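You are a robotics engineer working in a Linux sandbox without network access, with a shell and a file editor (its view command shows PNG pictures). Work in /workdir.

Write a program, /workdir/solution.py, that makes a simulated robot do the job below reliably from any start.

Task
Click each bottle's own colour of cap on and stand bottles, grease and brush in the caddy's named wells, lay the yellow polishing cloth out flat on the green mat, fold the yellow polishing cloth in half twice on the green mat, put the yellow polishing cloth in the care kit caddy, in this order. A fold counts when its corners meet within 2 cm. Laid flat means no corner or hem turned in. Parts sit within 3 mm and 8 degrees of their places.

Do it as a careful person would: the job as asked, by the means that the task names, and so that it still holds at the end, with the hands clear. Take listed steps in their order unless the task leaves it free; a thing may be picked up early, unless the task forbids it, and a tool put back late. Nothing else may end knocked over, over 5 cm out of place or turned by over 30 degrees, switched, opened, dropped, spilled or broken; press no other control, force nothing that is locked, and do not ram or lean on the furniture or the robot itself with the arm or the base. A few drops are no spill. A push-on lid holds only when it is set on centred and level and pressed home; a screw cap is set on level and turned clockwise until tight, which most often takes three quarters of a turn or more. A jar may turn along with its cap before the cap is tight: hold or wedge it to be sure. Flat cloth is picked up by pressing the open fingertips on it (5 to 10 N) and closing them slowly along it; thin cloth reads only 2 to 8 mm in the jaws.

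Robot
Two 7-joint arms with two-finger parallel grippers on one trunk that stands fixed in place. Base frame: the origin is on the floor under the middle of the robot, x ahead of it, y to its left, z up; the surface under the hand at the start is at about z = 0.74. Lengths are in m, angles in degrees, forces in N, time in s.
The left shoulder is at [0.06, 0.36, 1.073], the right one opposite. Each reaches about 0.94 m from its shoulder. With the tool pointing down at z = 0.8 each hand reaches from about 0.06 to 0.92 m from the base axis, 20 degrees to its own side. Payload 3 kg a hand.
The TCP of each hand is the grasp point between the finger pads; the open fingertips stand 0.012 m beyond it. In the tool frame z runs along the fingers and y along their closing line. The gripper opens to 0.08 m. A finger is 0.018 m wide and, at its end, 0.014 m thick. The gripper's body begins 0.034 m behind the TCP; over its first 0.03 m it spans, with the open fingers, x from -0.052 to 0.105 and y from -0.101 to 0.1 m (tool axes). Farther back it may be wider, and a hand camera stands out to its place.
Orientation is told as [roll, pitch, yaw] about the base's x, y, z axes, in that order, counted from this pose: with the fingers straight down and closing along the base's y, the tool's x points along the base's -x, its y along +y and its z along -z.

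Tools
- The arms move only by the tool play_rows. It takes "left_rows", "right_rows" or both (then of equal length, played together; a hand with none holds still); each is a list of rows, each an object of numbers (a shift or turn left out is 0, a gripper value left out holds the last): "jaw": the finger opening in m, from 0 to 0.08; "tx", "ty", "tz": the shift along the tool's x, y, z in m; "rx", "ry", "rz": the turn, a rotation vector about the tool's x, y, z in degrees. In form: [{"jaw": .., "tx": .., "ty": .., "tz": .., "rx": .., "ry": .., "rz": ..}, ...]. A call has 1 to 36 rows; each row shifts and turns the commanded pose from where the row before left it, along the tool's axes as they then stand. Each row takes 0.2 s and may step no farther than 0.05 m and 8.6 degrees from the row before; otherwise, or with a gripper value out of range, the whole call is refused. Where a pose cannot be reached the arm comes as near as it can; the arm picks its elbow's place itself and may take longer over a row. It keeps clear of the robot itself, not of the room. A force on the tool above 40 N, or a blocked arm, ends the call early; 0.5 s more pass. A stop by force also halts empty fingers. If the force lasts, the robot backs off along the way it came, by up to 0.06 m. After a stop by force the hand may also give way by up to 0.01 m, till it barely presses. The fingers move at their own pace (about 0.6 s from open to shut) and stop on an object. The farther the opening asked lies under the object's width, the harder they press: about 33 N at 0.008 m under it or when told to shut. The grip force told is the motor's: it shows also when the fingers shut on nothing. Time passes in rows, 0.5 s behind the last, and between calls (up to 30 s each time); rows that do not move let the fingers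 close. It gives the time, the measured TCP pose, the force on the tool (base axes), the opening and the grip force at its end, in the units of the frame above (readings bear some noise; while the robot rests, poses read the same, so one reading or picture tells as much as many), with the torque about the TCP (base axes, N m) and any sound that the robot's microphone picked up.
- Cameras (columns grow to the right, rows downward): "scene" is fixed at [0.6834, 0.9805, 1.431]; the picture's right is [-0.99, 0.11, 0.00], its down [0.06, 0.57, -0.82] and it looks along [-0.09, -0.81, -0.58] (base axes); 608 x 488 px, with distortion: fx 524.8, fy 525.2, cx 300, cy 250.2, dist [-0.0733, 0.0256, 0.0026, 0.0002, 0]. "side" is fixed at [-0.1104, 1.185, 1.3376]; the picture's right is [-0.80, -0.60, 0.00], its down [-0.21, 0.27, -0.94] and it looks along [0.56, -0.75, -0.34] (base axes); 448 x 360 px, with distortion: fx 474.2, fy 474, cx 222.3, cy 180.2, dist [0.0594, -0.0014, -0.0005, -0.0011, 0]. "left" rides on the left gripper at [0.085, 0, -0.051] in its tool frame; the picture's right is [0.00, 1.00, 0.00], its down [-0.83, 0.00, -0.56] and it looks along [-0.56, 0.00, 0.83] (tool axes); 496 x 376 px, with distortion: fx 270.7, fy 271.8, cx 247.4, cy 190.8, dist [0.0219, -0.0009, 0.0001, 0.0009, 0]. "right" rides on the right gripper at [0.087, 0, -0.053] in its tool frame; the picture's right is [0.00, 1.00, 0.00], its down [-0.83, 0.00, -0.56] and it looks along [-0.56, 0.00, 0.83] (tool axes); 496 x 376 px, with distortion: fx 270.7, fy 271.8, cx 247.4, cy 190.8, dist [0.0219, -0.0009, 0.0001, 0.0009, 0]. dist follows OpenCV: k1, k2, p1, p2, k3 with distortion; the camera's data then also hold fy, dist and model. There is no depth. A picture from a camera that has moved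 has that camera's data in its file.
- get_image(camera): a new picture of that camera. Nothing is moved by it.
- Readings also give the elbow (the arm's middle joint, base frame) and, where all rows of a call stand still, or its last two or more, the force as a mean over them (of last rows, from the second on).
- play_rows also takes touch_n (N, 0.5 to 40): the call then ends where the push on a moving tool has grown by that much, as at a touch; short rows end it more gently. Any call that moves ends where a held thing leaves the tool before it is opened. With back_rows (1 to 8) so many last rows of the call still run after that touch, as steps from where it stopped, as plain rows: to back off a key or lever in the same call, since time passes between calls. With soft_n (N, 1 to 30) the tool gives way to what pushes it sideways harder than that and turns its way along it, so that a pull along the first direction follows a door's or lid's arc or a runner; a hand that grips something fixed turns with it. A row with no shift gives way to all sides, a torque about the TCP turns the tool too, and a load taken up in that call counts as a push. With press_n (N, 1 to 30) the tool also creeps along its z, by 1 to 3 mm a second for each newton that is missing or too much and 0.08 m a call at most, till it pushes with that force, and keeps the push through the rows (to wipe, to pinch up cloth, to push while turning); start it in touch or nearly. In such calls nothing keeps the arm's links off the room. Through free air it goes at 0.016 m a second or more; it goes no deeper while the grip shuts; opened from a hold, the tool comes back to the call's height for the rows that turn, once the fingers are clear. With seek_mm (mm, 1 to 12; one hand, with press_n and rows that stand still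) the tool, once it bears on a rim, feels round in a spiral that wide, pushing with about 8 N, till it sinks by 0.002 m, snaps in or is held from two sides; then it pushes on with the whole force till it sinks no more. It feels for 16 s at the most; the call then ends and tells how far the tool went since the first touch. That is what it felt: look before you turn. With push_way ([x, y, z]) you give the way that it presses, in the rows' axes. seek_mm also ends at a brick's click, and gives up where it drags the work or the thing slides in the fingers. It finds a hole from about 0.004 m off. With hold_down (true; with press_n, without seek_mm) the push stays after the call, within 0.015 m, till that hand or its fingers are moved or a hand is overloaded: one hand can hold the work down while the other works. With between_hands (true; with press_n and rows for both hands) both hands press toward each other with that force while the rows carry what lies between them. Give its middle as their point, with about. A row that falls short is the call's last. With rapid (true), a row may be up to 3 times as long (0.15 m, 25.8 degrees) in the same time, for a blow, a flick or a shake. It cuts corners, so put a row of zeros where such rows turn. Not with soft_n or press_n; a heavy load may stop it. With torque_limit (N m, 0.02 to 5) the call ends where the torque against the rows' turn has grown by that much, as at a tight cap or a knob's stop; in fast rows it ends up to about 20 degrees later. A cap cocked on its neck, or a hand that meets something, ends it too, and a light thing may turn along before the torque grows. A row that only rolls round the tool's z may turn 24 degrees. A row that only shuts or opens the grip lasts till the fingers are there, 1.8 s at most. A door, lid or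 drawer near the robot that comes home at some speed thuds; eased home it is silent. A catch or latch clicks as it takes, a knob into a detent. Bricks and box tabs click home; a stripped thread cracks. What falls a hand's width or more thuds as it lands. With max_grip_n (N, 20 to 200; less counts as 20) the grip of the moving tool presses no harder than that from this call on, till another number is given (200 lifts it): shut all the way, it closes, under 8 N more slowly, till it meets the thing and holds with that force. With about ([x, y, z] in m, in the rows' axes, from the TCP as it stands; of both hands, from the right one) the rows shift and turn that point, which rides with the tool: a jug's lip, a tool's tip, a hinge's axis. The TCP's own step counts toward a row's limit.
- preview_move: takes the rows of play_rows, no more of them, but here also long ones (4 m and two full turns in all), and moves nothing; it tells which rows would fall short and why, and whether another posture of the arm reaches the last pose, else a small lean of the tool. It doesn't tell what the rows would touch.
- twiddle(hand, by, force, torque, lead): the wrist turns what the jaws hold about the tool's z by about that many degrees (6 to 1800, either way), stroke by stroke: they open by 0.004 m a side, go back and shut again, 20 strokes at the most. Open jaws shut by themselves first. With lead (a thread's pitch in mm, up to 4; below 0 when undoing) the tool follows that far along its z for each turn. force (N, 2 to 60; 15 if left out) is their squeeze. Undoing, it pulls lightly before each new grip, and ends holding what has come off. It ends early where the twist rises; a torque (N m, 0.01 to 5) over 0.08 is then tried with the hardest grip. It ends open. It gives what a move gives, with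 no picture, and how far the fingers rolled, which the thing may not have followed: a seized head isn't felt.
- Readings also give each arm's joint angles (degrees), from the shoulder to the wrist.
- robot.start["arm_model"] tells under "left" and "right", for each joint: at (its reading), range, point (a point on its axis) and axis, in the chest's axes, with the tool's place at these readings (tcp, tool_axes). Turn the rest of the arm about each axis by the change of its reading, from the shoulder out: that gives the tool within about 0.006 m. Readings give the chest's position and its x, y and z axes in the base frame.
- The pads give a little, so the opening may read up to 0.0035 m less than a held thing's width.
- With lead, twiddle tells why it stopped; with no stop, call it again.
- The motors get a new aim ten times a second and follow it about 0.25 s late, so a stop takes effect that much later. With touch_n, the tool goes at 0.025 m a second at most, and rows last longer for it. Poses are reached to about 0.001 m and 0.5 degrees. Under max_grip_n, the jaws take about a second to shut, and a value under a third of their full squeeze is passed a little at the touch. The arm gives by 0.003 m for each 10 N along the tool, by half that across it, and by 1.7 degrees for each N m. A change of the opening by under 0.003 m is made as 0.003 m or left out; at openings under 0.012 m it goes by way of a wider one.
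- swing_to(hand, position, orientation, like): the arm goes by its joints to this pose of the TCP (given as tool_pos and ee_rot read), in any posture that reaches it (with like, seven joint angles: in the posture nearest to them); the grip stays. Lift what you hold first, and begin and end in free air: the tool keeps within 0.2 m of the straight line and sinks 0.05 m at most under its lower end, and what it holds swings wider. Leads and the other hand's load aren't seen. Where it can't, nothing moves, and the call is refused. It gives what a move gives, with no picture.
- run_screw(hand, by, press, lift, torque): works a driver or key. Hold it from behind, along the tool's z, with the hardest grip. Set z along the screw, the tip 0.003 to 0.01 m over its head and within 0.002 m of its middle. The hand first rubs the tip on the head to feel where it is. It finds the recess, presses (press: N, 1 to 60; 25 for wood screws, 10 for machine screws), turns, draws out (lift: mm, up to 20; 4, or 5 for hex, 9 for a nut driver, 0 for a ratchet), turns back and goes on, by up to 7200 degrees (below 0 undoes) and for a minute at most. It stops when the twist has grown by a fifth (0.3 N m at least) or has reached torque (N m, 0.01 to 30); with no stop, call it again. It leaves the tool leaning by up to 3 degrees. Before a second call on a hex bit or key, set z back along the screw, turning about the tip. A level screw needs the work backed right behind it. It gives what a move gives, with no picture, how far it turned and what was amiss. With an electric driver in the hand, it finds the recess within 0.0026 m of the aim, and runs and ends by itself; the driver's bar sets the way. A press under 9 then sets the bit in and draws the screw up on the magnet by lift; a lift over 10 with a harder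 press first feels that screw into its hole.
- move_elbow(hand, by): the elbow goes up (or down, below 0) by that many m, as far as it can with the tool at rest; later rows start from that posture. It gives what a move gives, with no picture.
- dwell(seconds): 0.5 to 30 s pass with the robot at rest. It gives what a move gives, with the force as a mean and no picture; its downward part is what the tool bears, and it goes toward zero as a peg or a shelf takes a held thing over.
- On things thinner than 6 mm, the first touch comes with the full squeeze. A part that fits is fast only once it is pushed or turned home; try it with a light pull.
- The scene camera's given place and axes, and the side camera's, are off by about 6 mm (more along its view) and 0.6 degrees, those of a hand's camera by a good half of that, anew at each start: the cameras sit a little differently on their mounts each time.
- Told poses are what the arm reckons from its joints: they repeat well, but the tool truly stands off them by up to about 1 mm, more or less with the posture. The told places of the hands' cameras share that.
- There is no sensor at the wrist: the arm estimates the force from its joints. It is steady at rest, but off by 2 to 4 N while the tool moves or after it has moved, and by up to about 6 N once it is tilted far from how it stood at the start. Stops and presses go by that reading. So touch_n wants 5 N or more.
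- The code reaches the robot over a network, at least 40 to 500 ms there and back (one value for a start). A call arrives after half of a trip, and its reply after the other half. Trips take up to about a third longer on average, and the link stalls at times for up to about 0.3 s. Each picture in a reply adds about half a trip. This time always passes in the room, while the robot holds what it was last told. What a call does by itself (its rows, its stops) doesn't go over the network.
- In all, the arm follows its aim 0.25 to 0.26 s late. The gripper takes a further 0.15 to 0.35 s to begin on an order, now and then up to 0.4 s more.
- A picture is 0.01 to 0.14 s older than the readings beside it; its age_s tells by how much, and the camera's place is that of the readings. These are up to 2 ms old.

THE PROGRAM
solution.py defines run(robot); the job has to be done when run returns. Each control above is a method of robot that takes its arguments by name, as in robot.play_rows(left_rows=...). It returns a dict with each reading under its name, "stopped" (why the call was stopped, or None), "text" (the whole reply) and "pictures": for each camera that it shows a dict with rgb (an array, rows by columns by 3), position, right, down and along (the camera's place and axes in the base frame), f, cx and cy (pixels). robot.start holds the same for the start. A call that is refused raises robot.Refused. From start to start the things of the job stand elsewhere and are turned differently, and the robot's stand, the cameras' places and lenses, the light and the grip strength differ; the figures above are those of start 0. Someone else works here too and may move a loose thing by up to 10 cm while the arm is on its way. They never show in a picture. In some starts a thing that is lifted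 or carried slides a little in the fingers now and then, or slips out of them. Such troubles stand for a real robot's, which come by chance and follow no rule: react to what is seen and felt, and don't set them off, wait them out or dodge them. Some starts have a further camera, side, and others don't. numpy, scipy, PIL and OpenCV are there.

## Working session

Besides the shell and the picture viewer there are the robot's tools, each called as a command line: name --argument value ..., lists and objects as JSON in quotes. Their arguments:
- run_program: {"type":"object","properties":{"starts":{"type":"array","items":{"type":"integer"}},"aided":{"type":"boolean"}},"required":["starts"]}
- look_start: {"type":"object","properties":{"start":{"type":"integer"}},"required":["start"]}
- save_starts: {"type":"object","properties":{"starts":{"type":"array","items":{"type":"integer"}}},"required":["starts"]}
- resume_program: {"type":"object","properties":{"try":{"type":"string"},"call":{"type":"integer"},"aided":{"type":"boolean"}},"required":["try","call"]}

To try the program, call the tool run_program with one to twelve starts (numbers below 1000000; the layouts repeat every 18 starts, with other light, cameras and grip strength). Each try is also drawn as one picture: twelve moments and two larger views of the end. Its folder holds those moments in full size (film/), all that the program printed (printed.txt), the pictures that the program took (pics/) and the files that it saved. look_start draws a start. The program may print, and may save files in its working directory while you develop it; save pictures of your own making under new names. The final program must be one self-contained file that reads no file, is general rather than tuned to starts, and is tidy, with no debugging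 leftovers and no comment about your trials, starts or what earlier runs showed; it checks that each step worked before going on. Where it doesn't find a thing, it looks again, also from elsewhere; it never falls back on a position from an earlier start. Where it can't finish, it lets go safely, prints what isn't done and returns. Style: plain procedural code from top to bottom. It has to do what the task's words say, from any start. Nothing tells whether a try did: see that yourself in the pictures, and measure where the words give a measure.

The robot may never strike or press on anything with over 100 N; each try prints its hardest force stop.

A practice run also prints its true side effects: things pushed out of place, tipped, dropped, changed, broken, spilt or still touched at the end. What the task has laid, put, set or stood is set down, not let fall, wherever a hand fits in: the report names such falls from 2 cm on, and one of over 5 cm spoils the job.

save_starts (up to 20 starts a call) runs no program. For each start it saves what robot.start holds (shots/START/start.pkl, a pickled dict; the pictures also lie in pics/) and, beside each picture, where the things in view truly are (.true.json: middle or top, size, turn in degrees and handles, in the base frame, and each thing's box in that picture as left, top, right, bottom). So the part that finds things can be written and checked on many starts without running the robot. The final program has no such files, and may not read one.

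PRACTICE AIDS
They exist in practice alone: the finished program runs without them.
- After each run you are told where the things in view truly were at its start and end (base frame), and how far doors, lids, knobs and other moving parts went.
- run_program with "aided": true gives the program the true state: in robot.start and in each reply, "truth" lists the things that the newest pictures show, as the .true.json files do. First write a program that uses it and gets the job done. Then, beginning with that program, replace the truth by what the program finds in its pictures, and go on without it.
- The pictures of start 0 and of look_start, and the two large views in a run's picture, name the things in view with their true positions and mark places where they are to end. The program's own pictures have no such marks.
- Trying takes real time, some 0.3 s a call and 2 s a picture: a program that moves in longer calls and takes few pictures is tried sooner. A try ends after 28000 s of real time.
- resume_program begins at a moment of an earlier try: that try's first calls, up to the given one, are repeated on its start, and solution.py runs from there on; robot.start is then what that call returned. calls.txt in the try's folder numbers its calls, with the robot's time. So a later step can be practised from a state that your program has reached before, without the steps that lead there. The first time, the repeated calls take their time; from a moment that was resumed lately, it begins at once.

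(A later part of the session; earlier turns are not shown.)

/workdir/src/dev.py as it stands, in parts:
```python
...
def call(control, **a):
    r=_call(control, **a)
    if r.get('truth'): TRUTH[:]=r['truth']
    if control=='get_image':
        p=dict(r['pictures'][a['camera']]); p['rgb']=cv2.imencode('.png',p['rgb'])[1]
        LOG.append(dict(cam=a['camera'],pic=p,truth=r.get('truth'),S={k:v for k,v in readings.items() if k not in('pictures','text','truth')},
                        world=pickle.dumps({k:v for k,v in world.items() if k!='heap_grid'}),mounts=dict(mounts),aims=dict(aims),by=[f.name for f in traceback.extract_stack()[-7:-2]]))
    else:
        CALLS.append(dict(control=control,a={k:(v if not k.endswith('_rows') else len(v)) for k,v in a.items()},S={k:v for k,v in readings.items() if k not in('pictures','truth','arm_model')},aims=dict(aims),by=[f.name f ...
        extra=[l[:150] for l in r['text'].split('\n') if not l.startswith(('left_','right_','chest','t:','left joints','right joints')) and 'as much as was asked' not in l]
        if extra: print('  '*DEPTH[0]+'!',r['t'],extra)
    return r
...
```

run_program --starts '[0,2,4,5,7,8,9,13]' --aided true

```text
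start 0: the program ran to its end; ended at 186 s after 102 calls; force stops 0; side effects: none; picture: runs/050_start0/film.png
truly, at the start (base frame, m): oil bottle middle [0.67, 0.079, 0.784], turned -101.0 degrees; wash bottle middle [0.637, 0.018, 0.789], turned -35.0 degrees; grease tub middle [0.605, 0.12, 0.759], turned -133.0 degrees; chain brush middle [0.541, 0.165, 0.758], turned -118.0 degrees; bottle cap middle [0.451, 0.236, 0.75], turned 122.0 degrees; bottle cap middle [0.406, 0.271, 0.75], turned 111.0 degrees; yellow polishing cloth middle [0.589, -0.128, 0.756], its own corners [[0.588, -0.158, 0.741], [0.513, -0.096, 0.741], [0.575, -0.187, 0.772], [0.7, -0.217, 0.741]], 27% lying open; green mat top [0.709, 0.38, 0.742], turned 135.0 degrees; care kit caddy top [0.377, 0.121, 0.744], turned -135.0 degrees; care kit caddy middle [0.408, 0.09, 0.751], turned -135.0 degrees
truly, at the end (base frame, m): oil bottle middle [0.516, 0.319, 0.786], turned -120.0 degrees; wash bottle middle [0.637, 0.018, 0.789], turned -35.0 degrees; grease tub middle [0.605, 0.12, 0.759], turned -133.0 degrees; chain brush middle [0.541, 0.165, 0.758], turned -118.0 degrees; bottle cap middle [0.516, 0.319, 0.824], turned 62.0 degrees; bottle cap middle [0.406, 0.271, 0.75], turned 111.0 degrees; yellow polishing cloth middle [0.589, -0.128, 0.756], its own corners [[0.588, -0.158, 0.741], [0.513, -0.096, 0.741], [0.575, -0.187, 0.772], [0.7, -0.217, 0.741]], 27% lying open; green mat top [0.709, 0.38, 0.742], turned 135.0 degrees; care kit caddy top [0.377, 0.121, 0.744], turned -135.0 degrees; orange t-shirt middle [0.799, 0.089, 0.762], its own corners (two of the hem, then the upper outer ends) [[0.818, 0.141, 0.743], [0.8, 0.082, 0.742], [0.732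, 0.11, 0.741], [0.911, 0.039, 0.741]], the middle of its top edge [0.792, 0.032, 0.742], 22% lying open; care kit caddy middle [0.408, 0.09, 0.751], turned -135.0 degrees; folded orange t-shirt middle [0.94, 0.648, 0.792], turned -135.0 degrees; folded orange t-shirt middle [0.949, 0.638, 0.771], turned -134.0 degrees; folded orange t-shirt middle [0.945, 0.646, 0.75], turned -136.0 degrees
esumed if STATE else _run)(r)
         ~~~~~~~~~~~~~~~~~~~~~~~~~~~~^^^
  File "solution.py", line 1644, in run
    persist(click_cap, bottle)
    ~~~~~~~^^^^^^^^^^^^^^^^^^^
  File "solution.py", line 1628, in persist
    raise Trouble('it failed five times')
<run_path>.Trouble: it failed five times

start 2: the program ran to its end; ended at 832 s after 344 calls; force stops 0; side effects: polish cloth is still touched; picture: runs/050_start2/film.png
truly, at the start (base frame, m): oil bottle middle [0.584, 0.092, 0.784], turned 117.0 degrees; wash bottle middle [0.718, -0.047, 0.789], turned -63.0 degrees; grease tub middle [0.553, 0.138, 0.759], turned -136.0 degrees; chain brush middle [0.521, 0.214, 0.758], turned -149.0 degrees; bottle cap middle [0.453, 0.256, 0.75], turned -6.0 degrees; bottle cap middle [0.428, 0.301, 0.75], turned 95.0 degrees; yellow polishing cloth middle [0.664, -0.158, 0.754], its own corners [[0.65, -0.181, 0.741], [0.594, -0.101, 0.741], [0.666, -0.245, 0.763], [0.742, -0.27, 0.741]], 28% lying open; green mat top [0.709, 0.38, 0.742], turned 135.0 degrees; care kit caddy top [0.377, 0.121, 0.744], turned -135.0 degrees; care kit caddy middle [0.408, 0.09, 0.751], turned -135.0 degrees; orange t-shirt middle [0.799, 0.089, 0.762], its own corners (two of the hem, then the upper outer ends) [[0.818, 0.141, 0.743], [0.8, 0.082, 0.742], [0.732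, 0.11, 0.741], [0.911, 0.039, 0.741]], the middle of its top edge [0.792, 0.032, 0.742], 22% lying open
truly, at the end (base frame, m): oil bottle middle [0.524, 0.071, 0.788], turned -174.0 degrees; wash bottle middle [0.494, 0.04, 0.793], turned -37.0 degrees; grease tub middle [0.46, 0.007, 0.763], turned -136.0 degrees; chain brush middle [0.429, -0.025, 0.762], turned -134.0 degrees; bottle cap middle [0.524, 0.071, 0.826], turned 54.0 degrees; bottle cap middle [0.494, 0.04, 0.836], turned 98.0 degrees; yellow polishing cloth middle [0.62, 0.325, 0.745], its own corners [[0.623, 0.163, 0.742], [0.786, 0.331, 0.743], [0.612, 0.512, 0.743], [0.5, 0.34, 0.744]], 84% lying open; green mat top [0.709, 0.38, 0.742], turned 135.0 degrees; care kit caddy top [0.377, 0.121, 0.744], turned -135.0 degrees; orange t-shirt middle [0.799, 0.09, 0.761], its own corners (two of the hem, then the upper outer ends) [[0.82, 0.143, 0.743], [0.8, 0.082, 0.742], [0.733, 0.11, 0.741], [0.911, 0.039, 0.741]], the middle of its top edge [0.792, 0.033, 0.742], 22% lying open; care kit caddy middle [0.408, 0.09, 0.751], turned -135.0 degrees
  File "solution.py", line 1647, in run
    pack_cloth()
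    ~~~~~~~~~~^^
  File "solution.py", line 1653, in pack_cloth
    persist(spread_cloth)
    ~~~~~~~^^^^^^^^^^^^^^
  File "solution.py", line 1628, in persist
    raise Trouble('it failed five times')
<run_path>.Trouble: it failed five times

start 4: the program ran to its end; ended at 692 s after 312 calls; force stops 0; side effects: polish cloth is still touched; picture: runs/050_start4/film.png
truly, at the start (base frame, m): oil bottle middle [0.797, -0.101, 0.784], turned -41.0 degrees; wash bottle middle [0.719, 0.009, 0.789], turned 12.0 degrees; grease tub middle [0.65, 0.063, 0.759], turned -115.0 degrees; chain brush middle [0.55, 0.169, 0.758], turned -133.0 degrees; bottle cap middle [0.602, 0.113, 0.75], turned -6.0 degrees; bottle cap middle [0.472, 0.238, 0.75], turned 24.0 degrees; yellow polishing cloth middle [0.673, -0.162, 0.756], its own corners [[0.66, -0.191, 0.741], [0.603, -0.105, 0.741], [0.601, -0.195, 0.776], [0.763, -0.276, 0.744]], 27% lying open; green mat top [0.78, 0.309, 0.742], turned 135.0 degrees; care kit caddy top [0.448, 0.05, 0.744], turned -135.0 degrees; care kit caddy middle [0.479, 0.019, 0.751], turned -135.0 degrees; orange t-shirt middle [0.87, 0.019, 0.762], its own corners (two of the hem, then the upper outer ends) [[0.889, 0.071, 0.743], [0.871, 0.012, 0.742], [0.803, 0.039, 0.741], [0.982, -0.032, 0.741]], the middle of its top edge [0.862, -0.038, 0.742], 22% lying open
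truly, at the end (base frame, m): oil bottle middle [0.595, 0.0, 0.788], turned -20.0 degrees; wash bottle middle [0.564, -0.031, 0.793], turned 23.0 degrees; grease tub middle [0.531, -0.065, 0.763], turned -76.0 degrees; chain brush middle [0.499, -0.096, 0.762], turned -135.0 degrees; bottle cap middle [0.595, 0.0, 0.826], turned 34.0 degrees; bottle cap middle [0.564, -0.031, 0.836], turned 24.0 degrees; yellow polishing cloth middle [0.656, 0.145, 0.77], its own corners [[0.732, 0.083, 0.802], [0.596, 0.198, 0.744], [0.63, 0.254, 0.743], [0.718, 0.152, 0.75]], 23% lying open; green mat top [0.78, 0.309, 0.742], turned 135.0 degrees; care kit caddy top [0.448, 0.05, 0.744], turned -135.0 degrees; orange t-shirt middle [0.87, 0.019, 0.762], its own corners (two of the hem, then the upper outer ends) [[0.889, 0.071, 0.743], [0.871, 0.012, 0.742], [0.803, 0.039, 0.741], [0.982, -0.032, 0.741]], the middle of its top edge [0.863, -0.038, 0.742], 22% lying open; care kit caddy middle [0.479, 0.019, 0.751], turned -135.0 degrees
  File "solution.py", line 1647, in run
    pack_cloth()
    ~~~~~~~~~~^^
  File "solution.py", line 1653, in pack_cloth
    persist(spread_cloth)
    ~~~~~~~^^^^^^^^^^^^^^
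  File "solution.py", line 1628, in persist
    raise Trouble('it failed five times')
<run_path>.Trouble: it failed five times

start 5: the program ran to its end; ended at 178 s after 93 calls; force stops 0; side effects: none; picture: runs/050_start5/film.png
truly, at the start (base frame, m): oil bottle middle [0.792, -0.112, 0.784], turned 151.0 degrees; wash bottle middle [0.719, -0.002, 0.789], turned -125.0 degrees; grease tub middle [0.67, 0.052, 0.759], turned 162.0 degrees; chain brush middle [0.538, 0.155, 0.758], turned 69.0 degrees; bottle cap middle [0.607, 0.096, 0.75], turned -160.0 degrees; bottle cap middle [0.498, 0.224, 0.75], turned -37.0 degrees; yellow polishing cloth middle [0.684, -0.206, 0.755], its own corners [[0.655, -0.229, 0.744], [0.608, -0.153, 0.741], [0.663, -0.26, 0.748], [0.766, -0.321, 0.741]], 26% lying open; green mat top [0.78, 0.309, 0.742], turned 135.0 degrees; care kit caddy top [0.448, 0.05, 0.744], turned -135.0 degrees; care kit caddy middle [0.479, 0.019, 0.751], turned -135.0 degrees
truly, at the end (base frame, m): oil bottle middle [0.794, -0.111, 0.784], turned 152.0 degrees; wash bottle middle [0.719, -0.002, 0.789], turned -125.0 degrees; grease tub middle [0.67, 0.052, 0.759], turned 162.0 degrees; chain brush middle [0.538, 0.155, 0.758], turned 69.0 degrees; bottle cap middle [0.794, -0.111, 0.822], turned -160.0 degrees; bottle cap middle [0.719, -0.002, 0.832], turned -87.0 degrees; yellow polishing cloth middle [0.684, -0.206, 0.755], its own corners [[0.655, -0.229, 0.744], [0.608, -0.153, 0.741], [0.663, -0.26, 0.748], [0.766, -0.321, 0.741]], 26% lying open; green mat top [0.78, 0.309, 0.742], turned 135.0 degrees; care kit caddy top [0.448, 0.05, 0.744], turned -135.0 degrees; orange t-shirt middle [0.87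, 0.019, 0.762], its own corners (two of the hem, then the upper outer ends) [[0.889, 0.071, 0.743], [0.871, 0.012, 0.742], [0.803, 0.039, 0.741], [0.982, -0.032, 0.741]], the middle of its top edge [0.862, -0.038, 0.742], 22% lying open; care kit caddy middle [0.479, 0.019, 0.751], turned -135.0 degrees; folded orange t-shirt middle [1.011, 0.577, 0.792], turned -135.0 degrees; folded orange t-shirt middle [1.02, 0.567, 0.771], turned -134.0 degrees
esumed if STATE else _run)(r)
         ~~~~~~~~~~~~~~~~~~~~~~~~~~~~^^^
  File "solution.py", line 1644, in run
    persist(click_cap, bottle)
    ~~~~~~~^^^^^^^^^^^^^^^^^^^
  File "solution.py", line 1628, in persist
    raise Trouble('it failed five times')
<run_path>.Trouble: it failed five times

start 7: the program ran to its end; ended at 392 s after 202 calls; force stops 0; side effects: polish cloth is still touched; picture: runs/050_start7/film.png
truly, at the start (base frame, m): oil bottle middle [0.652, 0.134, 0.784], turned 133.0 degrees; wash bottle middle [0.695, 0.043, 0.789], turned 23.0 degrees; grease tub middle [0.584, 0.177, 0.759], turned -141.0 degrees; chain brush middle [0.506, 0.232, 0.758], turned -135.0 degrees; bottle cap middle [0.546, 0.283, 0.75], turned -92.0 degrees; bottle cap middle [0.485, 0.319, 0.75], turned -60.0 degrees; yellow polishing cloth middle [0.647, -0.129, 0.755], its own corners [[0.639, -0.154, 0.741], [0.584, -0.071, 0.741], [0.601, -0.197, 0.752], [0.744, -0.243, 0.741]], 30% lying open; green mat top [0.744, 0.415, 0.742], turned 135.0 degrees; care kit caddy top [0.413, 0.156, 0.744], turned -135.0 degrees; care kit caddy middle [0.443, 0.125, 0.751], turned -135.0 degrees; orange t-shirt middle [0.834, 0.125, 0.762], its own corners (two of the hem, then the upper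 outer ends) [[0.854, 0.177, 0.743], [0.836, 0.118, 0.742], [0.768, 0.145, 0.741], [0.947, 0.074, 0.741]], the middle of its top edge [0.827, 0.068, 0.742], 22% lying open
truly, at the end (base frame, m): oil bottle middle [0.56, 0.106, 0.788], turned 135.0 degrees; wash bottle middle [0.528, 0.075, 0.793], turned 33.0 degrees; grease tub middle [0.496, 0.042, 0.763], turned -101.0 degrees; chain brush middle [0.464, 0.01, 0.762], turned -136.0 degrees; bottle cap middle [0.56, 0.106, 0.826], turned -160.0 degrees; bottle cap middle [0.528, 0.075, 0.836], turned -30.0 degrees; yellow polishing cloth middle [0.702, 0.309, 0.748], its own corners [[0.656, 0.133, 0.741], [0.791, 0.288, 0.743], [0.771, 0.431, 0.763], [0.79, 0.362, 0.745]], 46% lying open; green mat top [0.744, 0.415, 0.742], turned 135.0 degrees; care kit caddy top [0.413, 0.156, 0.744], turned -135.0 degrees; orange t-shirt middle [0.834, 0.125, 0.762], its own corners (two of the hem, then the upper outer ends) [[0.854, 0.177, 0.743], [0.836, 0.118, 0.742], [0.768, 0.145, 0.741], [0.947, 0.074, 0.741]], the middle of its top edge [0.827, 0.068, 0.742], 22% lying open; care kit caddy middle [0.443, 0.125, 0.751], turned -135.0 degrees; folded orange t-shirt middle [0.984, 0.673, 0.771], turned -134.0 degrees; folded orange t-shirt middle [0.976, 0.683, 0.792], turned -135.0 degrees; folded orange t-shirt middle [0.98, 0.682, 0.75], turned -136.0 degrees
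  File "solution.py", line 1647, in run
    pack_cloth()
    ~~~~~~~~~~^^
  File "solution.py", line 1653, in pack_cloth
    persist(spread_cloth)
    ~~~~~~~^^^^^^^^^^^^^^
  File "solution.py", line 1628, in persist
    raise Trouble('it failed five times')
<run_path>.Trouble: it failed five times

start 8: the program ran to its end; ended at 463 s after 245 calls; force stops 0; side effects: polish cloth is still touched; picture: runs/050_start8/film.png
truly, at the start (base frame, m): oil bottle middle [0.642, 0.052, 0.784], turned -144.0 degrees; wash bottle middle [0.589, -0.037, 0.789], turned 43.0 degrees; grease tub middle [0.595, 0.087, 0.759], turned 49.0 degrees; chain brush middle [0.538, 0.159, 0.758], turned 99.0 degrees; bottle cap middle [0.506, 0.215, 0.75], turned -51.0 degrees; bottle cap middle [0.685, -0.041, 0.75], turned -105.0 degrees; yellow polishing cloth middle [0.689, -0.172, 0.754], its own corners [[0.671, -0.208, 0.741], [0.602, -0.151, 0.742], [0.738, -0.158, 0.76], [0.832, -0.204, 0.741]], 23% lying open; green mat top [0.744, 0.345, 0.742], turned 135.0 degrees; care kit caddy top [0.413, 0.085, 0.744], turned -135.0 degrees; care kit caddy middle [0.443, 0.054, 0.751], turned -135.0 degrees; orange t-shirt middle [0.834, 0.054, 0.762], its own corners (two of the hem, then the upper outer ends) [[0.854, 0.106, 0.743], [0.836, 0.047, 0.742], [0.768, 0.075, 0.741], [0.947, 0.004, 0.741]], the middle of its top edge [0.827, -0.003, 0.742], 22% lying open
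truly, at the end (base frame, m): oil bottle middle [0.56, 0.036, 0.788], turned -84.0 degrees; wash bottle middle [0.528, 0.005, 0.793], turned 43.0 degrees; grease tub middle [0.496, -0.029, 0.763], turned 41.0 degrees; chain brush middle [0.464, -0.061, 0.762], turned 45.0 degrees; bottle cap middle [0.56, 0.036, 0.826], turned 19.0 degrees; bottle cap middle [0.528, 0.005, 0.836], turned -106.0 degrees; yellow polishing cloth middle [0.63, 0.308, 0.747], its own corners [[0.675, 0.473, 0.758], [0.543, 0.276, 0.743], [0.644, 0.227, 0.748], [0.731, 0.271, 0.75]], 53% lying open; green mat top [0.744, 0.345, 0.742], turned 135.0 degrees; care kit caddy top [0.413, 0.085, 0.744], turned -135.0 degrees; orange t-shirt middle [0.834, 0.054, 0.762], its own corners (two of the hem, then the upper outer ends) [[0.854, 0.106, 0.743], [0.836, 0.047, 0.742], [0.768, 0.075, 0.741], [0.947, 0.004, 0.741]], the middle of its top edge [0.827, -0.003, 0.742], 22% lying open; care kit caddy middle [0.443, 0.054, 0.751], turned -135.0 degrees
  File "solution.py", line 1647, in run
    pack_cloth()
    ~~~~~~~~~~^^
  File "solution.py", line 1653, in pack_cloth
    persist(spread_cloth)
    ~~~~~~~^^^^^^^^^^^^^^
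  File "solution.py", line 1628, in persist
    raise Trouble('it failed five times')
<run_path>.Trouble: it failed five times

start 9: the program ran to its end; ended at 257 s after 141 calls; force stops 0; side effects: none; picture: runs/050_start9/film.png
truly, at the start (base frame, m): oil bottle middle [0.638, 0.045, 0.784], turned -149.0 degrees; wash bottle middle [0.67, -0.01, 0.789], turned 141.0 degrees; grease tub middle [0.559, 0.144, 0.759], turned -133.0 degrees; chain brush middle [0.502, 0.206, 0.758], turned -125.0 degrees; bottle cap middle [0.429, 0.244, 0.75], turned -125.0 degrees; bottle cap middle [0.448, 0.289, 0.75], turned 98.0 degrees; yellow polishing cloth middle [0.673, -0.14, 0.756], its own corners [[0.665, -0.172, 0.743], [0.608, -0.092, 0.741], [0.655, -0.192, 0.755], [0.769, -0.245, 0.741]], 27% lying open; green mat top [0.744, 0.345, 0.742], turned 135.0 degrees; care kit caddy top [0.413, 0.085, 0.744], turned -135.0 degrees; care kit caddy middle [0.443, 0.054, 0.751], turned -135.0 degrees; orange t-shirt middle [0.834, 0.054, 0.762], its own corners (two of the hem, then the upper outer ends) [[0.854, 0.106, 0.743], [0.836, 0.047, 0.742], [0.768, 0.075, 0.741], [0.947, 0.004, 0.741]], the middle of its top edge [0.827, -0.003, 0.742], 22% lying open
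truly, at the end (base frame, m): oil bottle middle [0.56, 0.035, 0.788], turned -149.0 degrees; wash bottle middle [0.528, 0.004, 0.793], turned 141.0 degrees; grease tub middle [0.496, -0.029, 0.763], turned -102.0 degrees; chain brush middle [0.464, -0.061, 0.762], turned -135.0 degrees; bottle cap middle [0.56, 0.035, 0.826], turned -135.0 degrees; bottle cap middle [0.528, 0.004, 0.836], turned 61.0 degrees; yellow polishing cloth middle [0.675, -0.143, 0.752], its own corners [[0.652, -0.168, 0.741], [0.592, -0.072, 0.741], [0.652, -0.213, 0.746], [0.787, -0.236, 0.742]], 30% lying open; green mat top [0.744, 0.345, 0.742], turned 135.0 degrees; care kit caddy top [0.413, 0.085, 0.744], turned -135.0 degrees; care kit caddy middle [0.443, 0.054, 0.751], turned -135.0 degrees; orange t-shirt middle [0.834, 0.054, 0.762], its own corners (two of the hem, then the upper outer ends) [[0.854, 0.106, 0.743], [0.836, 0.047, 0.742], [0.768, 0.075, 0.741], [0.947, 0.004, 0.741]], the middle of its top edge [0.827, -0.003, 0.742], 22% lying open
  File "solution.py", line 1647, in run
    pack_cloth()
    ~~~~~~~~~~^^
  File "solution.py", line 1653, in pack_cloth
    persist(spread_cloth)
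    ~~~~~~~^^^^^^^^^^^^^^
  File "solution.py", line 1628, in persist
    raise Trouble('it failed five times')
<run_path>.Trouble: it failed five times

start 13: the program ran to its end; ended at 785 s after 349 calls; force stops 0; side effects: polish cloth is still touched; picture: runs/050_start13/film.png
truly, at the start (base frame, m): oil bottle middle [0.501, -0.307, 0.784], turned -174.0 degrees; wash bottle middle [0.473, -0.364, 0.789], turned -130.0 degrees; grease tub middle [0.489, -0.241, 0.759], turned -170.0 degrees; chain brush middle [0.474, -0.086, 0.758], turned 170.0 degrees; bottle cap middle [0.519, -0.046, 0.75], turned -172.0 degrees; bottle cap middle [0.519, -0.176, 0.75], turned 72.0 degrees; yellow polishing cloth middle [0.362, -0.442, 0.755], its own corners [[0.345, -0.456, 0.741], [0.361, -0.363, 0.741], [0.28, -0.47, 0.767], [0.361, -0.592, 0.741]], 29% lying open; green mat top [0.77, -0.182, 0.742], turned 90.0 degrees; care kit caddy top [0.352, -0.131, 0.744], turned -180.0 degrees; orange t-shirt middle [0.628, -0.452, 0.762], its own corners (two of the hem, then the upper outer ends) [[0.679, -0.428, 0.743], [0.624, -0.458, 0.742], [0.596, -0.39, 0.741], [0.672, -0.567, 0.741]], the middle of its top edge [0.583, -0.487, 0.742], 22% lying open; care kit caddy middle [0.352, -0.175, 0.751], turned -180.0 degrees
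truly, at the end (base frame, m): oil bottle middle [0.421, -0.271, 0.788], turned 177.0 degrees; wash bottle middle [0.378, -0.271, 0.793], turned -120.0 degrees; grease tub middle [0.331, -0.272, 0.763], turned -150.0 degrees; chain brush middle [0.284, -0.271, 0.762], turned -180.0 degrees; bottle cap middle [0.421, -0.271, 0.826], turned 160.0 degrees; bottle cap middle [0.378, -0.271, 0.836], turned 42.0 degrees; yellow polishing cloth middle [0.596, -0.206, 0.748], its own corners [[0.588, -0.383, 0.78], [0.703, -0.214, 0.743], [0.539, -0.066, 0.752], [0.659, -0.182, 0.743]], 41% lying open; green mat top [0.77, -0.182, 0.742], turned 90.0 degrees; care kit caddy top [0.352, -0.132, 0.744], turned -180.0 degrees; orange t-shirt middle [0.604, -0.455, 0.759], its own corners (two of the hem, then the upper outer ends) [[0.655, -0.43, 0.742], [0.602, -0.464, 0.742], [0.561, -0.399, 0.741], [0.669, -0.561, 0.741]], the middle of its top edge [0.566, -0.499, 0.742], 22% lying open; care kit caddy middle [0.352, -0.175, 0.751], turned -180.0 degrees
  File "solution.py", line 1647, in run
    pack_cloth()
    ~~~~~~~~~~^^
  File "solution.py", line 1653, in pack_cloth
    persist(spread_cloth)
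    ~~~~~~~^^^^^^^^^^^^^^
  File "solution.py", line 1628, in persist
    raise Trouble('it failed five times')
<run_path>.Trouble: it failed five times
```

```bash
cd /workdir; ls runs | tail -8
```

```text
050_start0
050_start13
050_start2
050_start4
050_start5
050_start7
050_start8
050_start9
```

```bash
cd /workdir; nproc; for s in 0 5; do echo == $s; grep -v "^ *note_things\|^  File\|^    [a-z~^(]*$" runs/050_start$s/out.txt | grep -B7 "Trying" | cut -c1-170 | head -28; done
```

```text
2
== 0
calibrate (left) t 7.0 #2
calibrate (right) t 26.0 #6
click_cap (oil) t 46.6 #10
  pick (left,oil cap) t 46.6 #10
    lower (left,[0.4506, 0.2368, 0.757, 15.0, 0.0, 0.0],0.0210,0.0000,7) -> -0.0001 t 59.2 #11
  lower (left,[0.67, 0.0802, 0.829, -25.0, 0.0, -0.0],0.0250,0.0040) -> 0.0012 t 69.4 #12
  ! 71.2 ['heard: snap']
Trying again: an arm fell short.
--
  shift (oil,(left)) t 89.5 #16
    pick (left,oil,(0,10,-10,20,-20,-30)) t 89.5 #16
      lower (left,[0.6702, 0.0797, 0.801, 15.0, -9.6593, -2.5882],0.0460,0.0000,7) -> -0.0011 t 103.5 #17
    set_down (left,(left)) t 106.4 #17
      lower (left,[0.5156, 0.3189, 0.8032, -5.0, -9.9619, 0.8716],0.0200,0.0080) -> -0.0008 t 113.7 #17
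  pick (left,oil cap) t 116.7 #17
    search (oil cap) t 119.0 #18
Trying again: could not find the oil cap.
recover () t 153.9 #27
search (caddy,oil,wash,oil cap,wash cap,brush,grease) t 153.9 #27
Trying again: could not find the oil cap.
== 5
  lower (right,[0.7921, -0.1117, 0.8292, 25.0, 0.0, 0.0],0.0250,0.0040) -> 0.0014 t 68.9 #12
  ! 70.7 ['heard: snap']
click_cap (wash) t 74.3 #12
  pick (right,wash cap) t 74.3 #12
    lower (right,[0.4976, 0.224, 0.757, 75.0, 0.0, 0.0],0.0210,0.0000,7) -> -0.0005 t 86.4 #13
  lower (right,[0.7186, -0.0023, 0.8388, 25.0, 0.0, 0.0],0.0250,0.0040) -> 0.0013 t 97.2 #14
  ! 99.0 ['heard: snap']
Trying again: an arm fell short.
recover () t 102.6 #14
search (caddy,oil,wash,wash cap,brush,grease) t 102.6 #14
Trying again: could not find the wash cap.
recover () t 143.2 #23
search (caddy,oil,wash,wash cap,brush,grease) t 143.2 #23
Trying again: could not find the wash cap.
```

```bash
cd /workdir; for s in 9 7 8; do echo == $s; grep 'C|\|Trying\|!' runs/050_start$s/out.txt | grep -v snap | sed 's/ *C| //; s/ gaps \[[^]]*\]//' | cut -c1-170; done
```

```text
== 9
see #31 t229 open 0.27 area 0.27 box 0.220x0.127 corners q0.92:3@2 q0.13:- q0.54:1@8 q0.27:- q0.80:-
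take_both_corners
again right #32 moved [2. 0.] true [[-4.0, -1.0, -1.0]]
again left #33 moved [ 3. -4.] true [[3.0, -3.0, -1.0]]
  ! 247.1 ['the right forearm leant on something, up to 21 N']
  ! 248.4 ['the right forearm leant on something, up to 18 N']
pinch #34 l w3.3 c1[0, -23, 13] r w1.5 c3[-8, -3, 23]
  ! 251.0 ['the left wrist leant on something, up to 32 N', 'stops so far: 1', 'stopped in row 2 (right hand): the arm was blocked; the commanded pose is now the measured
Trying again: stopped in row 2 (right hand): the arm was blocked; the commanded pose is now the measured one.
  ! 252.1 ['stops so far: 2', 'stopped in row 3 (left hand): the arm was blocked (arm near the other arm); the commanded pose is now the measured one']
Trying again: stopped in row 3 (left hand): the arm was blocked (arm near the other arm); the commanded pose is now the measured one.
  ! 253.4 ['stops so far: 2']
  ! 254.7 ['stops so far: 2']
  ! 256.7 ['stops so far: 3', 'stopped in row 7 (left hand): the arm was blocked (arm near the other arm); the commanded pose is now the measured one']
Trying again: stopped in row 7 (left hand): the arm was blocked (arm near the other arm); the commanded pose is now the measured one.
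== 7
see #32 t194 open 0.30 area 0.30 box 0.226x0.145 corners q0.80:3@4 q0.13:- q0.26:1@3 q0.63:-
take_both_corners
take_one_corner
again right #33 moved [5. 0.] true []
pinch #34 r w9.6 c2[29, -15, 23]
see #35 t228 open 0.23 area 0.27 box 0.230x0.131 corners q0.34:- q0.19:- q0.18:- q0.24:-
take_second_corner
Trying again: the other hand cannot get at the cloth.
see #36 t262 open 0.25 area 0.25 box 0.230x0.120 corners q0.28:- q0.68:- q0.33:0@15 q0.12:- q0.84:3@1 q0.14:2@4
take_both_corners
take_one_corner
again right #37 moved [1. 1.] true [[-2.0, -1.0, 4.0]]
pinch #38 r w0.0 
Trying again: the fingers do not hold the cloth.
see #39 t289 open 0.27 area 0.27 box 0.248x0.118 corners q0.60:2@1 q0.53:- q0.45:0@13 q0.11:- q0.82:3@2
take_both_corners
again right #40 moved [0. 0.] true [[1.0, -0.0, -1.0]]
again left #41 moved [ 4. -1.] true []
pinch #42 l w2.6  r w2.6 c2[6, 0, 0]
taut 0.218 -> 0.290 base [-0.062  0.018] way -90 line -180 L[0. 6.] R[180.   0.] #43 l w2.6  r w2.6 c2[7, 0, 0]
see #44 t338 open 0.51 area 0.54 box 0.322x0.193 corners q0.37:- q0.61:- q0.16:- q0.11:2@9
take_both_corners
take_one_corner
again left #45 moved [-0.  0.] true []
pinch #46 l w2.6 c0[31, 3, 12]
see #47 t381 open 0.47 area 0.48 box 0.305x0.184 corners q0.21:- q0.18:3@2 q0.09:2@7 q0.77:- q0.12:-
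take_both_corners
take_one_corner
again left #48 moved [ 3. -0.] true []
pinch #49 l w0.0 
Trying again: the fingers do not hold the cloth.
== 8
Trying again: the grease is not in the fingers.
see #35 t252 open 0.23 area 0.22 box 0.228x0.102 corners q0.71:- q0.61:3@4 q0.54:- q0.21:- q0.03:1@5 q0.52:-
take_both_corners
again right #36 moved [3. 4.] true []
again left #37 moved [ 2. -2.] true []
  ! 264.0 ['left hand out of reach, approached as far as the arm can: row 1 (row 1: the arm would meet the other arm; short by 0.008 m and 0.0 degrees)']
pinch #38 l w42.0  r w42.0 
Trying again: an arm fell short.
see #39 t274 open 0.23 area 0.22 box 0.229x0.100 corners q0.70:3@4 q0.45:- q0.14:- q0.09:1@6 q0.47:- q0.07:0@8 q0.72:-
take_both_corners
again right #40 moved [1. 3.] true []
again left #41 moved [ 3. -2.] true []
  ! 291.3 ['the right forearm leant on something, up to 31 N', 'stops so far: 1', 'stopped in row 17 (right hand): the arm was blocked (forearm on the other arm); the com
pinch #42 l w1.9 c1[-20, -39, 18] r w1.9 
Trying again: stopped in row 17 (right hand): the arm was blocked (forearm on the other arm); the commanded pose is now the measured one.
  ! 292.8 ['stops so far: 1']
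  ! 294.9 ['stops so far: 1']
  ! 297.7 ['stops so far: 1']
! 298.6 ['left hand out of reach, approached as far as the arm can: row 1 (row 1: the arm would meet the other arm; short by 0.005 m and 0.0 degrees)', 'stops so far: 1']
! 299.4 ['left hand out of reach, approached as far as the arm can: row 1 (row 1: the arm would meet the other arm; short by 0.03 m and 0.0 degrees)', 'stops so far: 1']
! 300.3 ['left hand out of reach, approached as far as the arm can: row 1 (row 1: the arm would meet the other arm; short by 0.03 m and 0.0 degrees)', 'stops so far: 1']
! 301.1 ['left hand out of reach, approached as far as the arm can: row 1 (row 1: the arm would meet the other arm; short by 0.03 m and 0.0 degrees)', 'stops so far: 1']
! 301.9 ['left hand out of reach, approached as far as the arm can: row 1 (row 1: the arm would meet the other arm; short by 0.03 m and 0.0 degrees)', 'stops so far: 1']
! 302.9 ['left hand out of reach, approached as far as the arm can: row 1', 'stops so far: 1']
! 306.4 ['stops so far: 1']
! 310.2 ['stops so far: 1']
! 313.1 ['stops so far: 1']
see #44 t313 open 0.26 area 0.25 box 0.242x0.109 corners q0.22:- q0.56:3@3 q0.14:- q0.69:- q0.52:- q0.13:-
take_both_corners
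take_one_corner
  ! 317.7 ['stops so far: 1']
  ! 318.5 ['stops so far: 1']
again right #45 moved [2. 1.] true [[10.0, -23.0, 0.0]]
  ! 320.5 ['stops so far: 1']
  ! 325.4 ['stops so far: 1']
  ! 326.7 ['stops so far: 1']
pinch #46 r w3.4 c1[21, 21, 37]
  ! 330.9 ['stops so far: 1']
  ! 338.7 ['stops so far: 1']
  ! 339.5 ['stops so far: 1']
  ! 345.1 ['stops so far: 1']
! 348.5 ['stops so far: 1']
see #47 t348 open 0.29 area 0.18 box 0.153x0.140 corners q0.90:-
take_second_corner
  ! 350.7 ['left hand out of reach, approached as far as the arm can: row 1', 'stops so far: 1']
  ! 355.4 ['stops so far: 1']
  ! 356.4 ['stops so far: 1']
again left #48 moved [ 1. -1.] true []
  ! 358.5 ['stops so far: 1']
  ! 363.4 ['stops so far: 1']
  ! 364.6 ['stops so far: 1']
pinch #49 l w2.6 c3[-11, -16, 43] r w3.1 c1[21, 21, 40]
  ! 370.9 ['stops so far: 1']
  ! 378.1 ['stops so far: 1']
taut 0.195 -> 0.290 base [-0.044  0.002] way -80 line -170 L[0. 6.] R[360.   0.] #50 l w2.6 c3[-24, -1, 36] r w3.1 c1[12, 33, 17]
  ! 384.9 ['stops so far: 1']
  ! 386.1 ['stops so far: 1']
  ! 388.9 ['stops so far: 1']
! 394.1 ['stops so far: 1']
see #51 t394 open 0.48 area 0.44 box 0.221x0.186 corners q0.70:- q0.54:- q0.90:0@1
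take_second_corner
  ! 398.0 ['stops so far: 1']
  ! 399.8 ['stops so far: 1']
again left #52 moved [1. 0.] true [[0.0, -0.0, 5.0]]
  ! 402.6 ['stops so far: 1']
  ! 407.5 ['stops so far: 1']
  ! 408.7 ['stops so far: 1']
pinch #53 l w2.4 c0[8, 0, 1] r w3.1 c1[17, 32, 18]
  ! 415.2 ['stops so far: 1']
  ! 419.1 ['stops so far: 1']
taut 0.212 -> 0.248 base [-0.082  0.018] way -270 line -180 L[0. 0.] R[360.  12.] #54 l w2.4 c0[7, 1, 0] r w3.1 c1[-1, 26, 32]
  ! 425.9 ['stops so far: 1']
  ! 427.1 ['stops so far: 1']
  ! 430.1 ['stops so far: 1']
! 437.9 ['stops so far: 1']
! 442.9 ['stops so far: 1']
! 444.2 ['stops so far: 1']
see #56 t444 open 0.55 area 0.58 box 0.254x0.228 corners q0.43:- q0.22:0@4 q0.49:- q0.42:-
take_both_corners
  ! 447.4 ['stops so far: 1']
  ! 451.7 ['stops so far: 1']
  ! 452.7 ['stops so far: 1']
again right #57 moved [6. 3.] true []
  ! 455.9 ['stops so far: 1']
  ! 456.9 ['stops so far: 1']
again left #58 moved [1. 0.] true []
  ! 459.6 ['stops so far: 1']
  ! 463.0 ['the right forearm leant on something, up to 41 N', 'hardest press of base, trunk or arm so far: 41 N', 'stops so far: 2', 'stopped in row 15 (right hand): the
pinch #59 l w0.0 c1[-41, -9, 26] r w2.6 c2[24, 23, 3]
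Trying again: stopped in row 15 (right hand): the arm was blocked (forearm on the other arm); the commanded pose is now the measured one.
```

```bash
cd /workdir; sed -i "s/if not l.startswith(('left_',/if not l.startswith(('stops so far','hardest press','left_',/" src/dev.py; cat > cl.sh <<'E'
for r in "$@"; do echo == $r; grep 'C|\|Trying\|!\|Error\|Could' /workdir/runs/$r/out.txt | grep -v "snap\|\['stops so far: .'\]\|take_both\|again [lr]" | sed 's/ *C| //; s/ gaps \[[^]]*\] corners//; s/ box / /; s/ base \[.*\] #/ #/' | cut -c1-${W:-150}; done
E
bash cl.sh 050_start2 050_start4 050_start13
```

```text
== 050_start2
    ! 227.7 ['the right tool went since the first touch: [0.0001, 0.0009, -0.0002]']
see #32 t267 open 0.28 area 0.28 0.207x0.147 q0.23:- q0.12:- q0.50:1@14 q0.72:-
take_one_corner
pinch #34 r w3.3 c2[-30, 10, 16]
see #35 t306 open 0.34 area 0.29 0.230x0.131 q0.17:- q0.00:0@6 q0.70:1@1 q0.24:-
take_second_corner
pinch #37 l w2.1 c1[2, 17, 14] r w3.3 c2[-33, 9, 15]
  ! 332.6 ['stopped in row 29 (right hand): the held thing left the tool; the commanded pose is now the measured one']
Trying again: stopped in row 29 (right hand): the held thing left the tool; the commanded pose is now the measured one.
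see #38 t360 open 0.34 area 0.36 0.277x0.146 q0.16:- q0.87:- q0.06:2@3 q0.32:2@13 q0.67:3@2 q0.59:- q0.12:- q0.17:-
take_one_corner
pinch #40 l w2.7 c2[-32, 4, 22]
see #41 t396 open 0.41 area 0.42 0.343x0.136 q0.45:2@5 q0.24:3@6 q0.29:- q0.80:0@2 q0.45:-
take_one_corner
pinch #43 l w2.1 c0[4, 0, 13]
! 432.9 ['left hand out of reach, approached as far as the arm can: row 1']
see #44 t440 open 0.40 area 0.42 0.341x0.157 q0.59:0@4 q0.42:1@9 q0.15:2@4 q0.60:- q0.88:3@0
pinch #47 l w0.0 c3[-8, 0, 14] r w2.7 c0[13, 0, 11]
Trying again: the fingers do not hold the cloth.
see #48 t476 open 0.40 area 0.41 0.344x0.156 q0.12:0@4 q0.72:1@11 q0.20:2@3 q0.59:- q0.82:3@3
take_one_corner
pinch #50 l w2.4 c3[3, 1, 14]
! 514.4 ['left hand out of reach, approached as far as the arm can: row 1']
see #51 t522 open 0.63 area 0.65 0.265x0.248 q0.13:- q0.90:0@2 q0.52:1@16 q0.68:- q0.29:3@9
take_one_corner
pinch #53 l w1.8 c0[-4, 0, 15]
see #54 t558 open 0.41 area 0.43 0.269x0.176 q0.53:0@2 q0.88:1@2 q0.77:- q0.14:- q0.49:-
pinch #57 l w2.4 c1[-10, 0, 14] r w2.1 c0[0, 0, 5]
taut 0.202 -> 0.244 #58 l w2.4 c1[-10, 0, 13] r w2.1 c0[0, 0, 5]
see #59 t611 open 0.95 area 1.00 0.282x0.273 q0.31:0@4 q0.71:1@6 q0.63:2@1 q0.17:- q0.15:-
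take_one_corner
pinch #61 l w2.4 c1[2, 0, 9]
see #62 t653 open 0.54 area 0.57 0.312x0.174 q0.19:- q0.19:- q0.69:- q0.27:1@8
take_one_corner
pinch #64 l w3.9 
! 693.3 ['left hand out of reach, approached as far as the arm can: row 1']
see #65 t700 open 0.43 area 0.45 0.299x0.154 q0.79:- q0.77:2@3 q0.66:- q0.02:0@6 q0.76:-
pinch #68 l w2.4 c1[9, 0, 40] r w3.6 c0[-24, -16, 27]
taut 0.236 -> 0.259 #69 l w2.4 c1[3, -9, 34] r w3.6 c0[-15, 0, 43]
see #70 t759 open 0.65 area 0.69 0.270x0.219 q0.19:- q0.27:- q0.69:2@2 q0.94:- q0.08:0@6
pinch #73 l w3.0 c2[-12, 1, 14] r w2.4 c3[-11, 0, 13]
taut 0.207 -> 0.227 #74 l w3.0 c2[-13, 1, 14] r w2.4 c3[-10, 0, 13]
see #75 t810 open 0.88 area 0.93 0.277x0.273 q0.83:0@1 q0.20:1@14 q0.65:2@5 q0.56:-
pinch #78 l w4.5 c3[-14, 5, 14] r w0.0 c0[-1, -2, 13]
Trying again: the fingers do not hold the cloth.
== 050_start4
see #31 t198 open 0.27 area 0.28 0.216x0.134 q0.13:3@5 q0.18:- q0.67:1@5 q0.69:-
take_one_corner
pinch #33 r w2.3 c2[22, 0, 3]
see #34 t233 open 0.31 area 0.22 0.185x0.143 q0.38:- q0.04:0@4 q0.79:1@12
take_second_corner
pinch #36 l w1.8 c0[26, -12, 50] r w2.3 c2[21, 0, 4]
taut 0.231 -> 0.290 #37 l w1.8  r w2.3 c2[21, 0, 5]
Trying again: an arm fell short.
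see #38 t289 open 0.61 area 0.64 0.280x0.240 q0.52:- q0.83:0@4 q0.92:3@2
take_one_corner
pinch #40 l w2.6 c3[-2, 1, 13]
see #41 t332 open 0.75 area 0.79 0.273x0.267 q0.69:1@3 q0.21:0@1 q0.29:3@5
take_one_corner
pinch #43 r w3.1 c3[5, 0, 13]
see #44 t373 open 0.59 area 0.61 0.261x0.233 q0.40:3@5 q0.22:- q0.59:1@4 q0.31:- q0.58:-
pinch #47 l w1.8 c1[-10, 0, 2] r w2.6 
taut 0.212 -> 0.290 #48 l w1.8 c1[-10, 0, 3] r w2.6 
see #50 t425 open 0.78 area 0.80 0.274x0.272 q0.10:2@2 q0.72:1@6 q0.73:- q0.18:3@5
take_one_corner
pinch #52 r w10.7 
see #53 t461 open 0.26 area 0.17 0.160x0.126 q0.23:- q0.68:- q0.52:1@5
take_second_corner
pinch #55 l w3.1 c1[0, -45, 37] c2[-20, -16, 50] r w9.4 
taut 0.192 -> 0.236 #56 l w3.1  r w9.1 
Trying again: an arm fell short.
see #57 t516 open 0.46 area 0.50 0.265x0.159 q0.48:- q0.04:1@3 q0.20:3@3 q0.11:-
take_one_corner
pinch #59 r w3.9 
see #60 t548 open 0.25 area 0.12 0.129x0.096 q0.59:- q0.75:- q0.02:2@6
take_second_corner
pinch #62 l w2.6  r w3.9 
taut 0.160 -> 0.235 #63 l w2.6  r w3.9 
see #65 t595 open 0.35 area 0.36 0.294x0.152 q0.01:0@1 q0.35:2@7 q0.43:- q0.72:-
pinch #68 l w2.6  r w3.4 
taut 0.224 -> 0.248 #69 l w2.6  r w3.4 
see #71 t647 open 0.35 area 0.36 0.303x0.151 q0.04:0@4 q0.39:2@7 q0.28:- q0.34:-
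take_one_corner
pinch #73 r w3.9 c0[43, -10, 18]
see #74 t680 open 0.23 area 0.14 0.135x0.132 q0.40:- q0.82:2@4
take_second_corner
pinch #76 l w0.0 c1[15, -42, 14] c2[10, 23, 15] r w3.6 c0[44, -10, 20]
Trying again: the fingers do not hold the cloth.
== 050_start13
see #31 t200 open 0.29 area 0.29 0.232x0.143 q0.22:3@4 q0.69:1@17 q0.92:-
take_one_corner
pinch #33 r w2.4 c2[-9, -22, 30]
! 234.7 ['right hand out of reach, approached as far as the arm can: row 1']
see #34 t237 open 0.47 area 0.48 0.332x0.148 q0.28:- q0.84:0@1 q0.13:- q0.70:- q0.20:2@0
take_one_corner
pinch #36 l w3.2 c2[-23, -15, -8]
see #37 t270 open 0.39 area 0.24 0.174x0.170 q0.73:0@1 q0.38:- q0.27:-
take_second_corner
pinch #39 l w3.2 c2[-18, -20, 0] r w3.2 c0[-47, 21, 11]
taut 0.238 -> 0.301 #40 l w3.2 c2[-18, -20, 1] r w3.2 c0[-42, 25, 14]
see #41 t309 open 0.43 area 0.39 0.282x0.158 q0.96:0@1 q0.11:- q0.17:- q0.22:-
take_second_corner
pinch #43 l w3.2 c2[-18, -20, -1] r w2.8 
taut 0.234 -> 0.279 #44 l w3.2 c2[-19, -19, 0] r w2.8 
see #45 t347 open 0.40 area 0.37 0.254x0.156 q0.74:- q0.17:-
take_second_corner
pinch #47 l w3.2 c2[-18, -20, -1] r w2.8 
taut 0.221 -> 0.253 #48 l w3.2 c2[-19, -20, 0] r w2.8 
see #49 t384 open 0.31 area 0.27 0.232x0.117 q0.28:- q0.52:- q0.13:- q0.11:-
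take_second_corner
pinch #51 l w3.2 c2[-18, -20, -1] r w2.4 c0[-7, -3, 13]
taut 0.249 -> 0.290 #52 l w3.2 c2[-18, -21, -1] r w2.4 c0[-6, -7, 15]
see #53 t423 open 0.32 area 0.27 0.261x0.125 q0.19:0@17 q0.13:-
take_second_corner
pinch #55 l w3.2 c2[-18, -21, -1] r w3.5 c0[39, -33, 20]
taut 0.206 -> 0.239 #56 l w3.2 c2[-19, -20, -1] r w3.5 c1[-39, -7, 38]
see #57 t460 open 0.31 area 0.27 0.248x0.120 q0.30:- q0.23:0@14 q0.12:- q0.25:-
take_second_corner
pinch #59 l w3.2 c2[-18, -21, -1] r w3.2 c0[-44, 11, 8]
taut 0.244 -> 0.301 #60 l w3.2 c2[-19, -20, -2] r w3.2 c0[-39, -10, 23]
see #61 t499 open 0.33 area 0.28 0.279x0.126 q0.02:0@7 q0.12:-
take_second_corner
pinch #63 l w3.2 c2[-18, -20, -2] r w4.2 
taut 0.243 -> 0.272 #64 l w3.2 c2[-19, -20, -3] r w4.2 
see #65 t536 open 0.31 area 0.26 0.267x0.120 q0.00:0@4 q0.10:-
take_second_corner
pinch #67 l w3.2 c2[-19, -20, -3] r w4.6 
taut 0.236 -> 0.270 #68 l w3.2 c2[-21, -20, -4] r w4.6 
Trying again: the cloth does not lie flat.
see #69 t587 open 0.31 area 0.31 0.322x0.117 q0.00:0@3 q0.14:- q0.29:- q0.58:-
take_one_corner
pinch #71 l w4.2 c2[26, -4, 14]
see #72 t624 open 0.30 area 0.10 0.153x0.107 q0.43:1@4 q0.34:- q0.05:0@5 q0.15:-
take_second_corner
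Trying again: the other hand cannot get at the cloth.
see #74 t636 open 0.33 area 0.33 0.286x0.129 q0.47:1@6 q0.64:- q0.04:0@4 q0.34:2@4 q0.77:- q0.24:-
take_one_corner
pinch #76 l w2.8 c2[-12, 8, 23]
see #77 t671 open 0.29 area 0.19 0.185x0.117 q0.26:1@6 q0.71:- q0.10:0@3
take_second_corner
pinch #79 l w2.8 c2[-7, 7, 29] r w2.8 c0[29, 29, 30]
taut 0.265 -> 0.290 #80 l w2.8 c2[-18, 5, 18] r w2.8 c0[31, 18, 40]
see #81 t714 open 0.59 area 0.57 0.274x0.217 q0.42:0@6 q0.20:-
take_second_corner
pinch #83 l w2.8 c2[-17, 1, 12] r w2.4 
taut 0.261 -> 0.316 #84 l w2.8 c2[-15, -1, 10] r w2.4 
see #85 t751 open 0.41 area 0.40 0.300x0.143 q0.79:0@16 q0.13:- q0.13:- q0.27:-
take_second_corner
pinch #87 l w2.8 c2[-13, -2, 8] r w3.2 c0[-19, 14, -8]
taut 0.304 -> 0.345 #88 l w2.8 c2[-15, -1, 7] r w3.2 c0[-23, 15, -4]
Trying again: an arm fell short.
```

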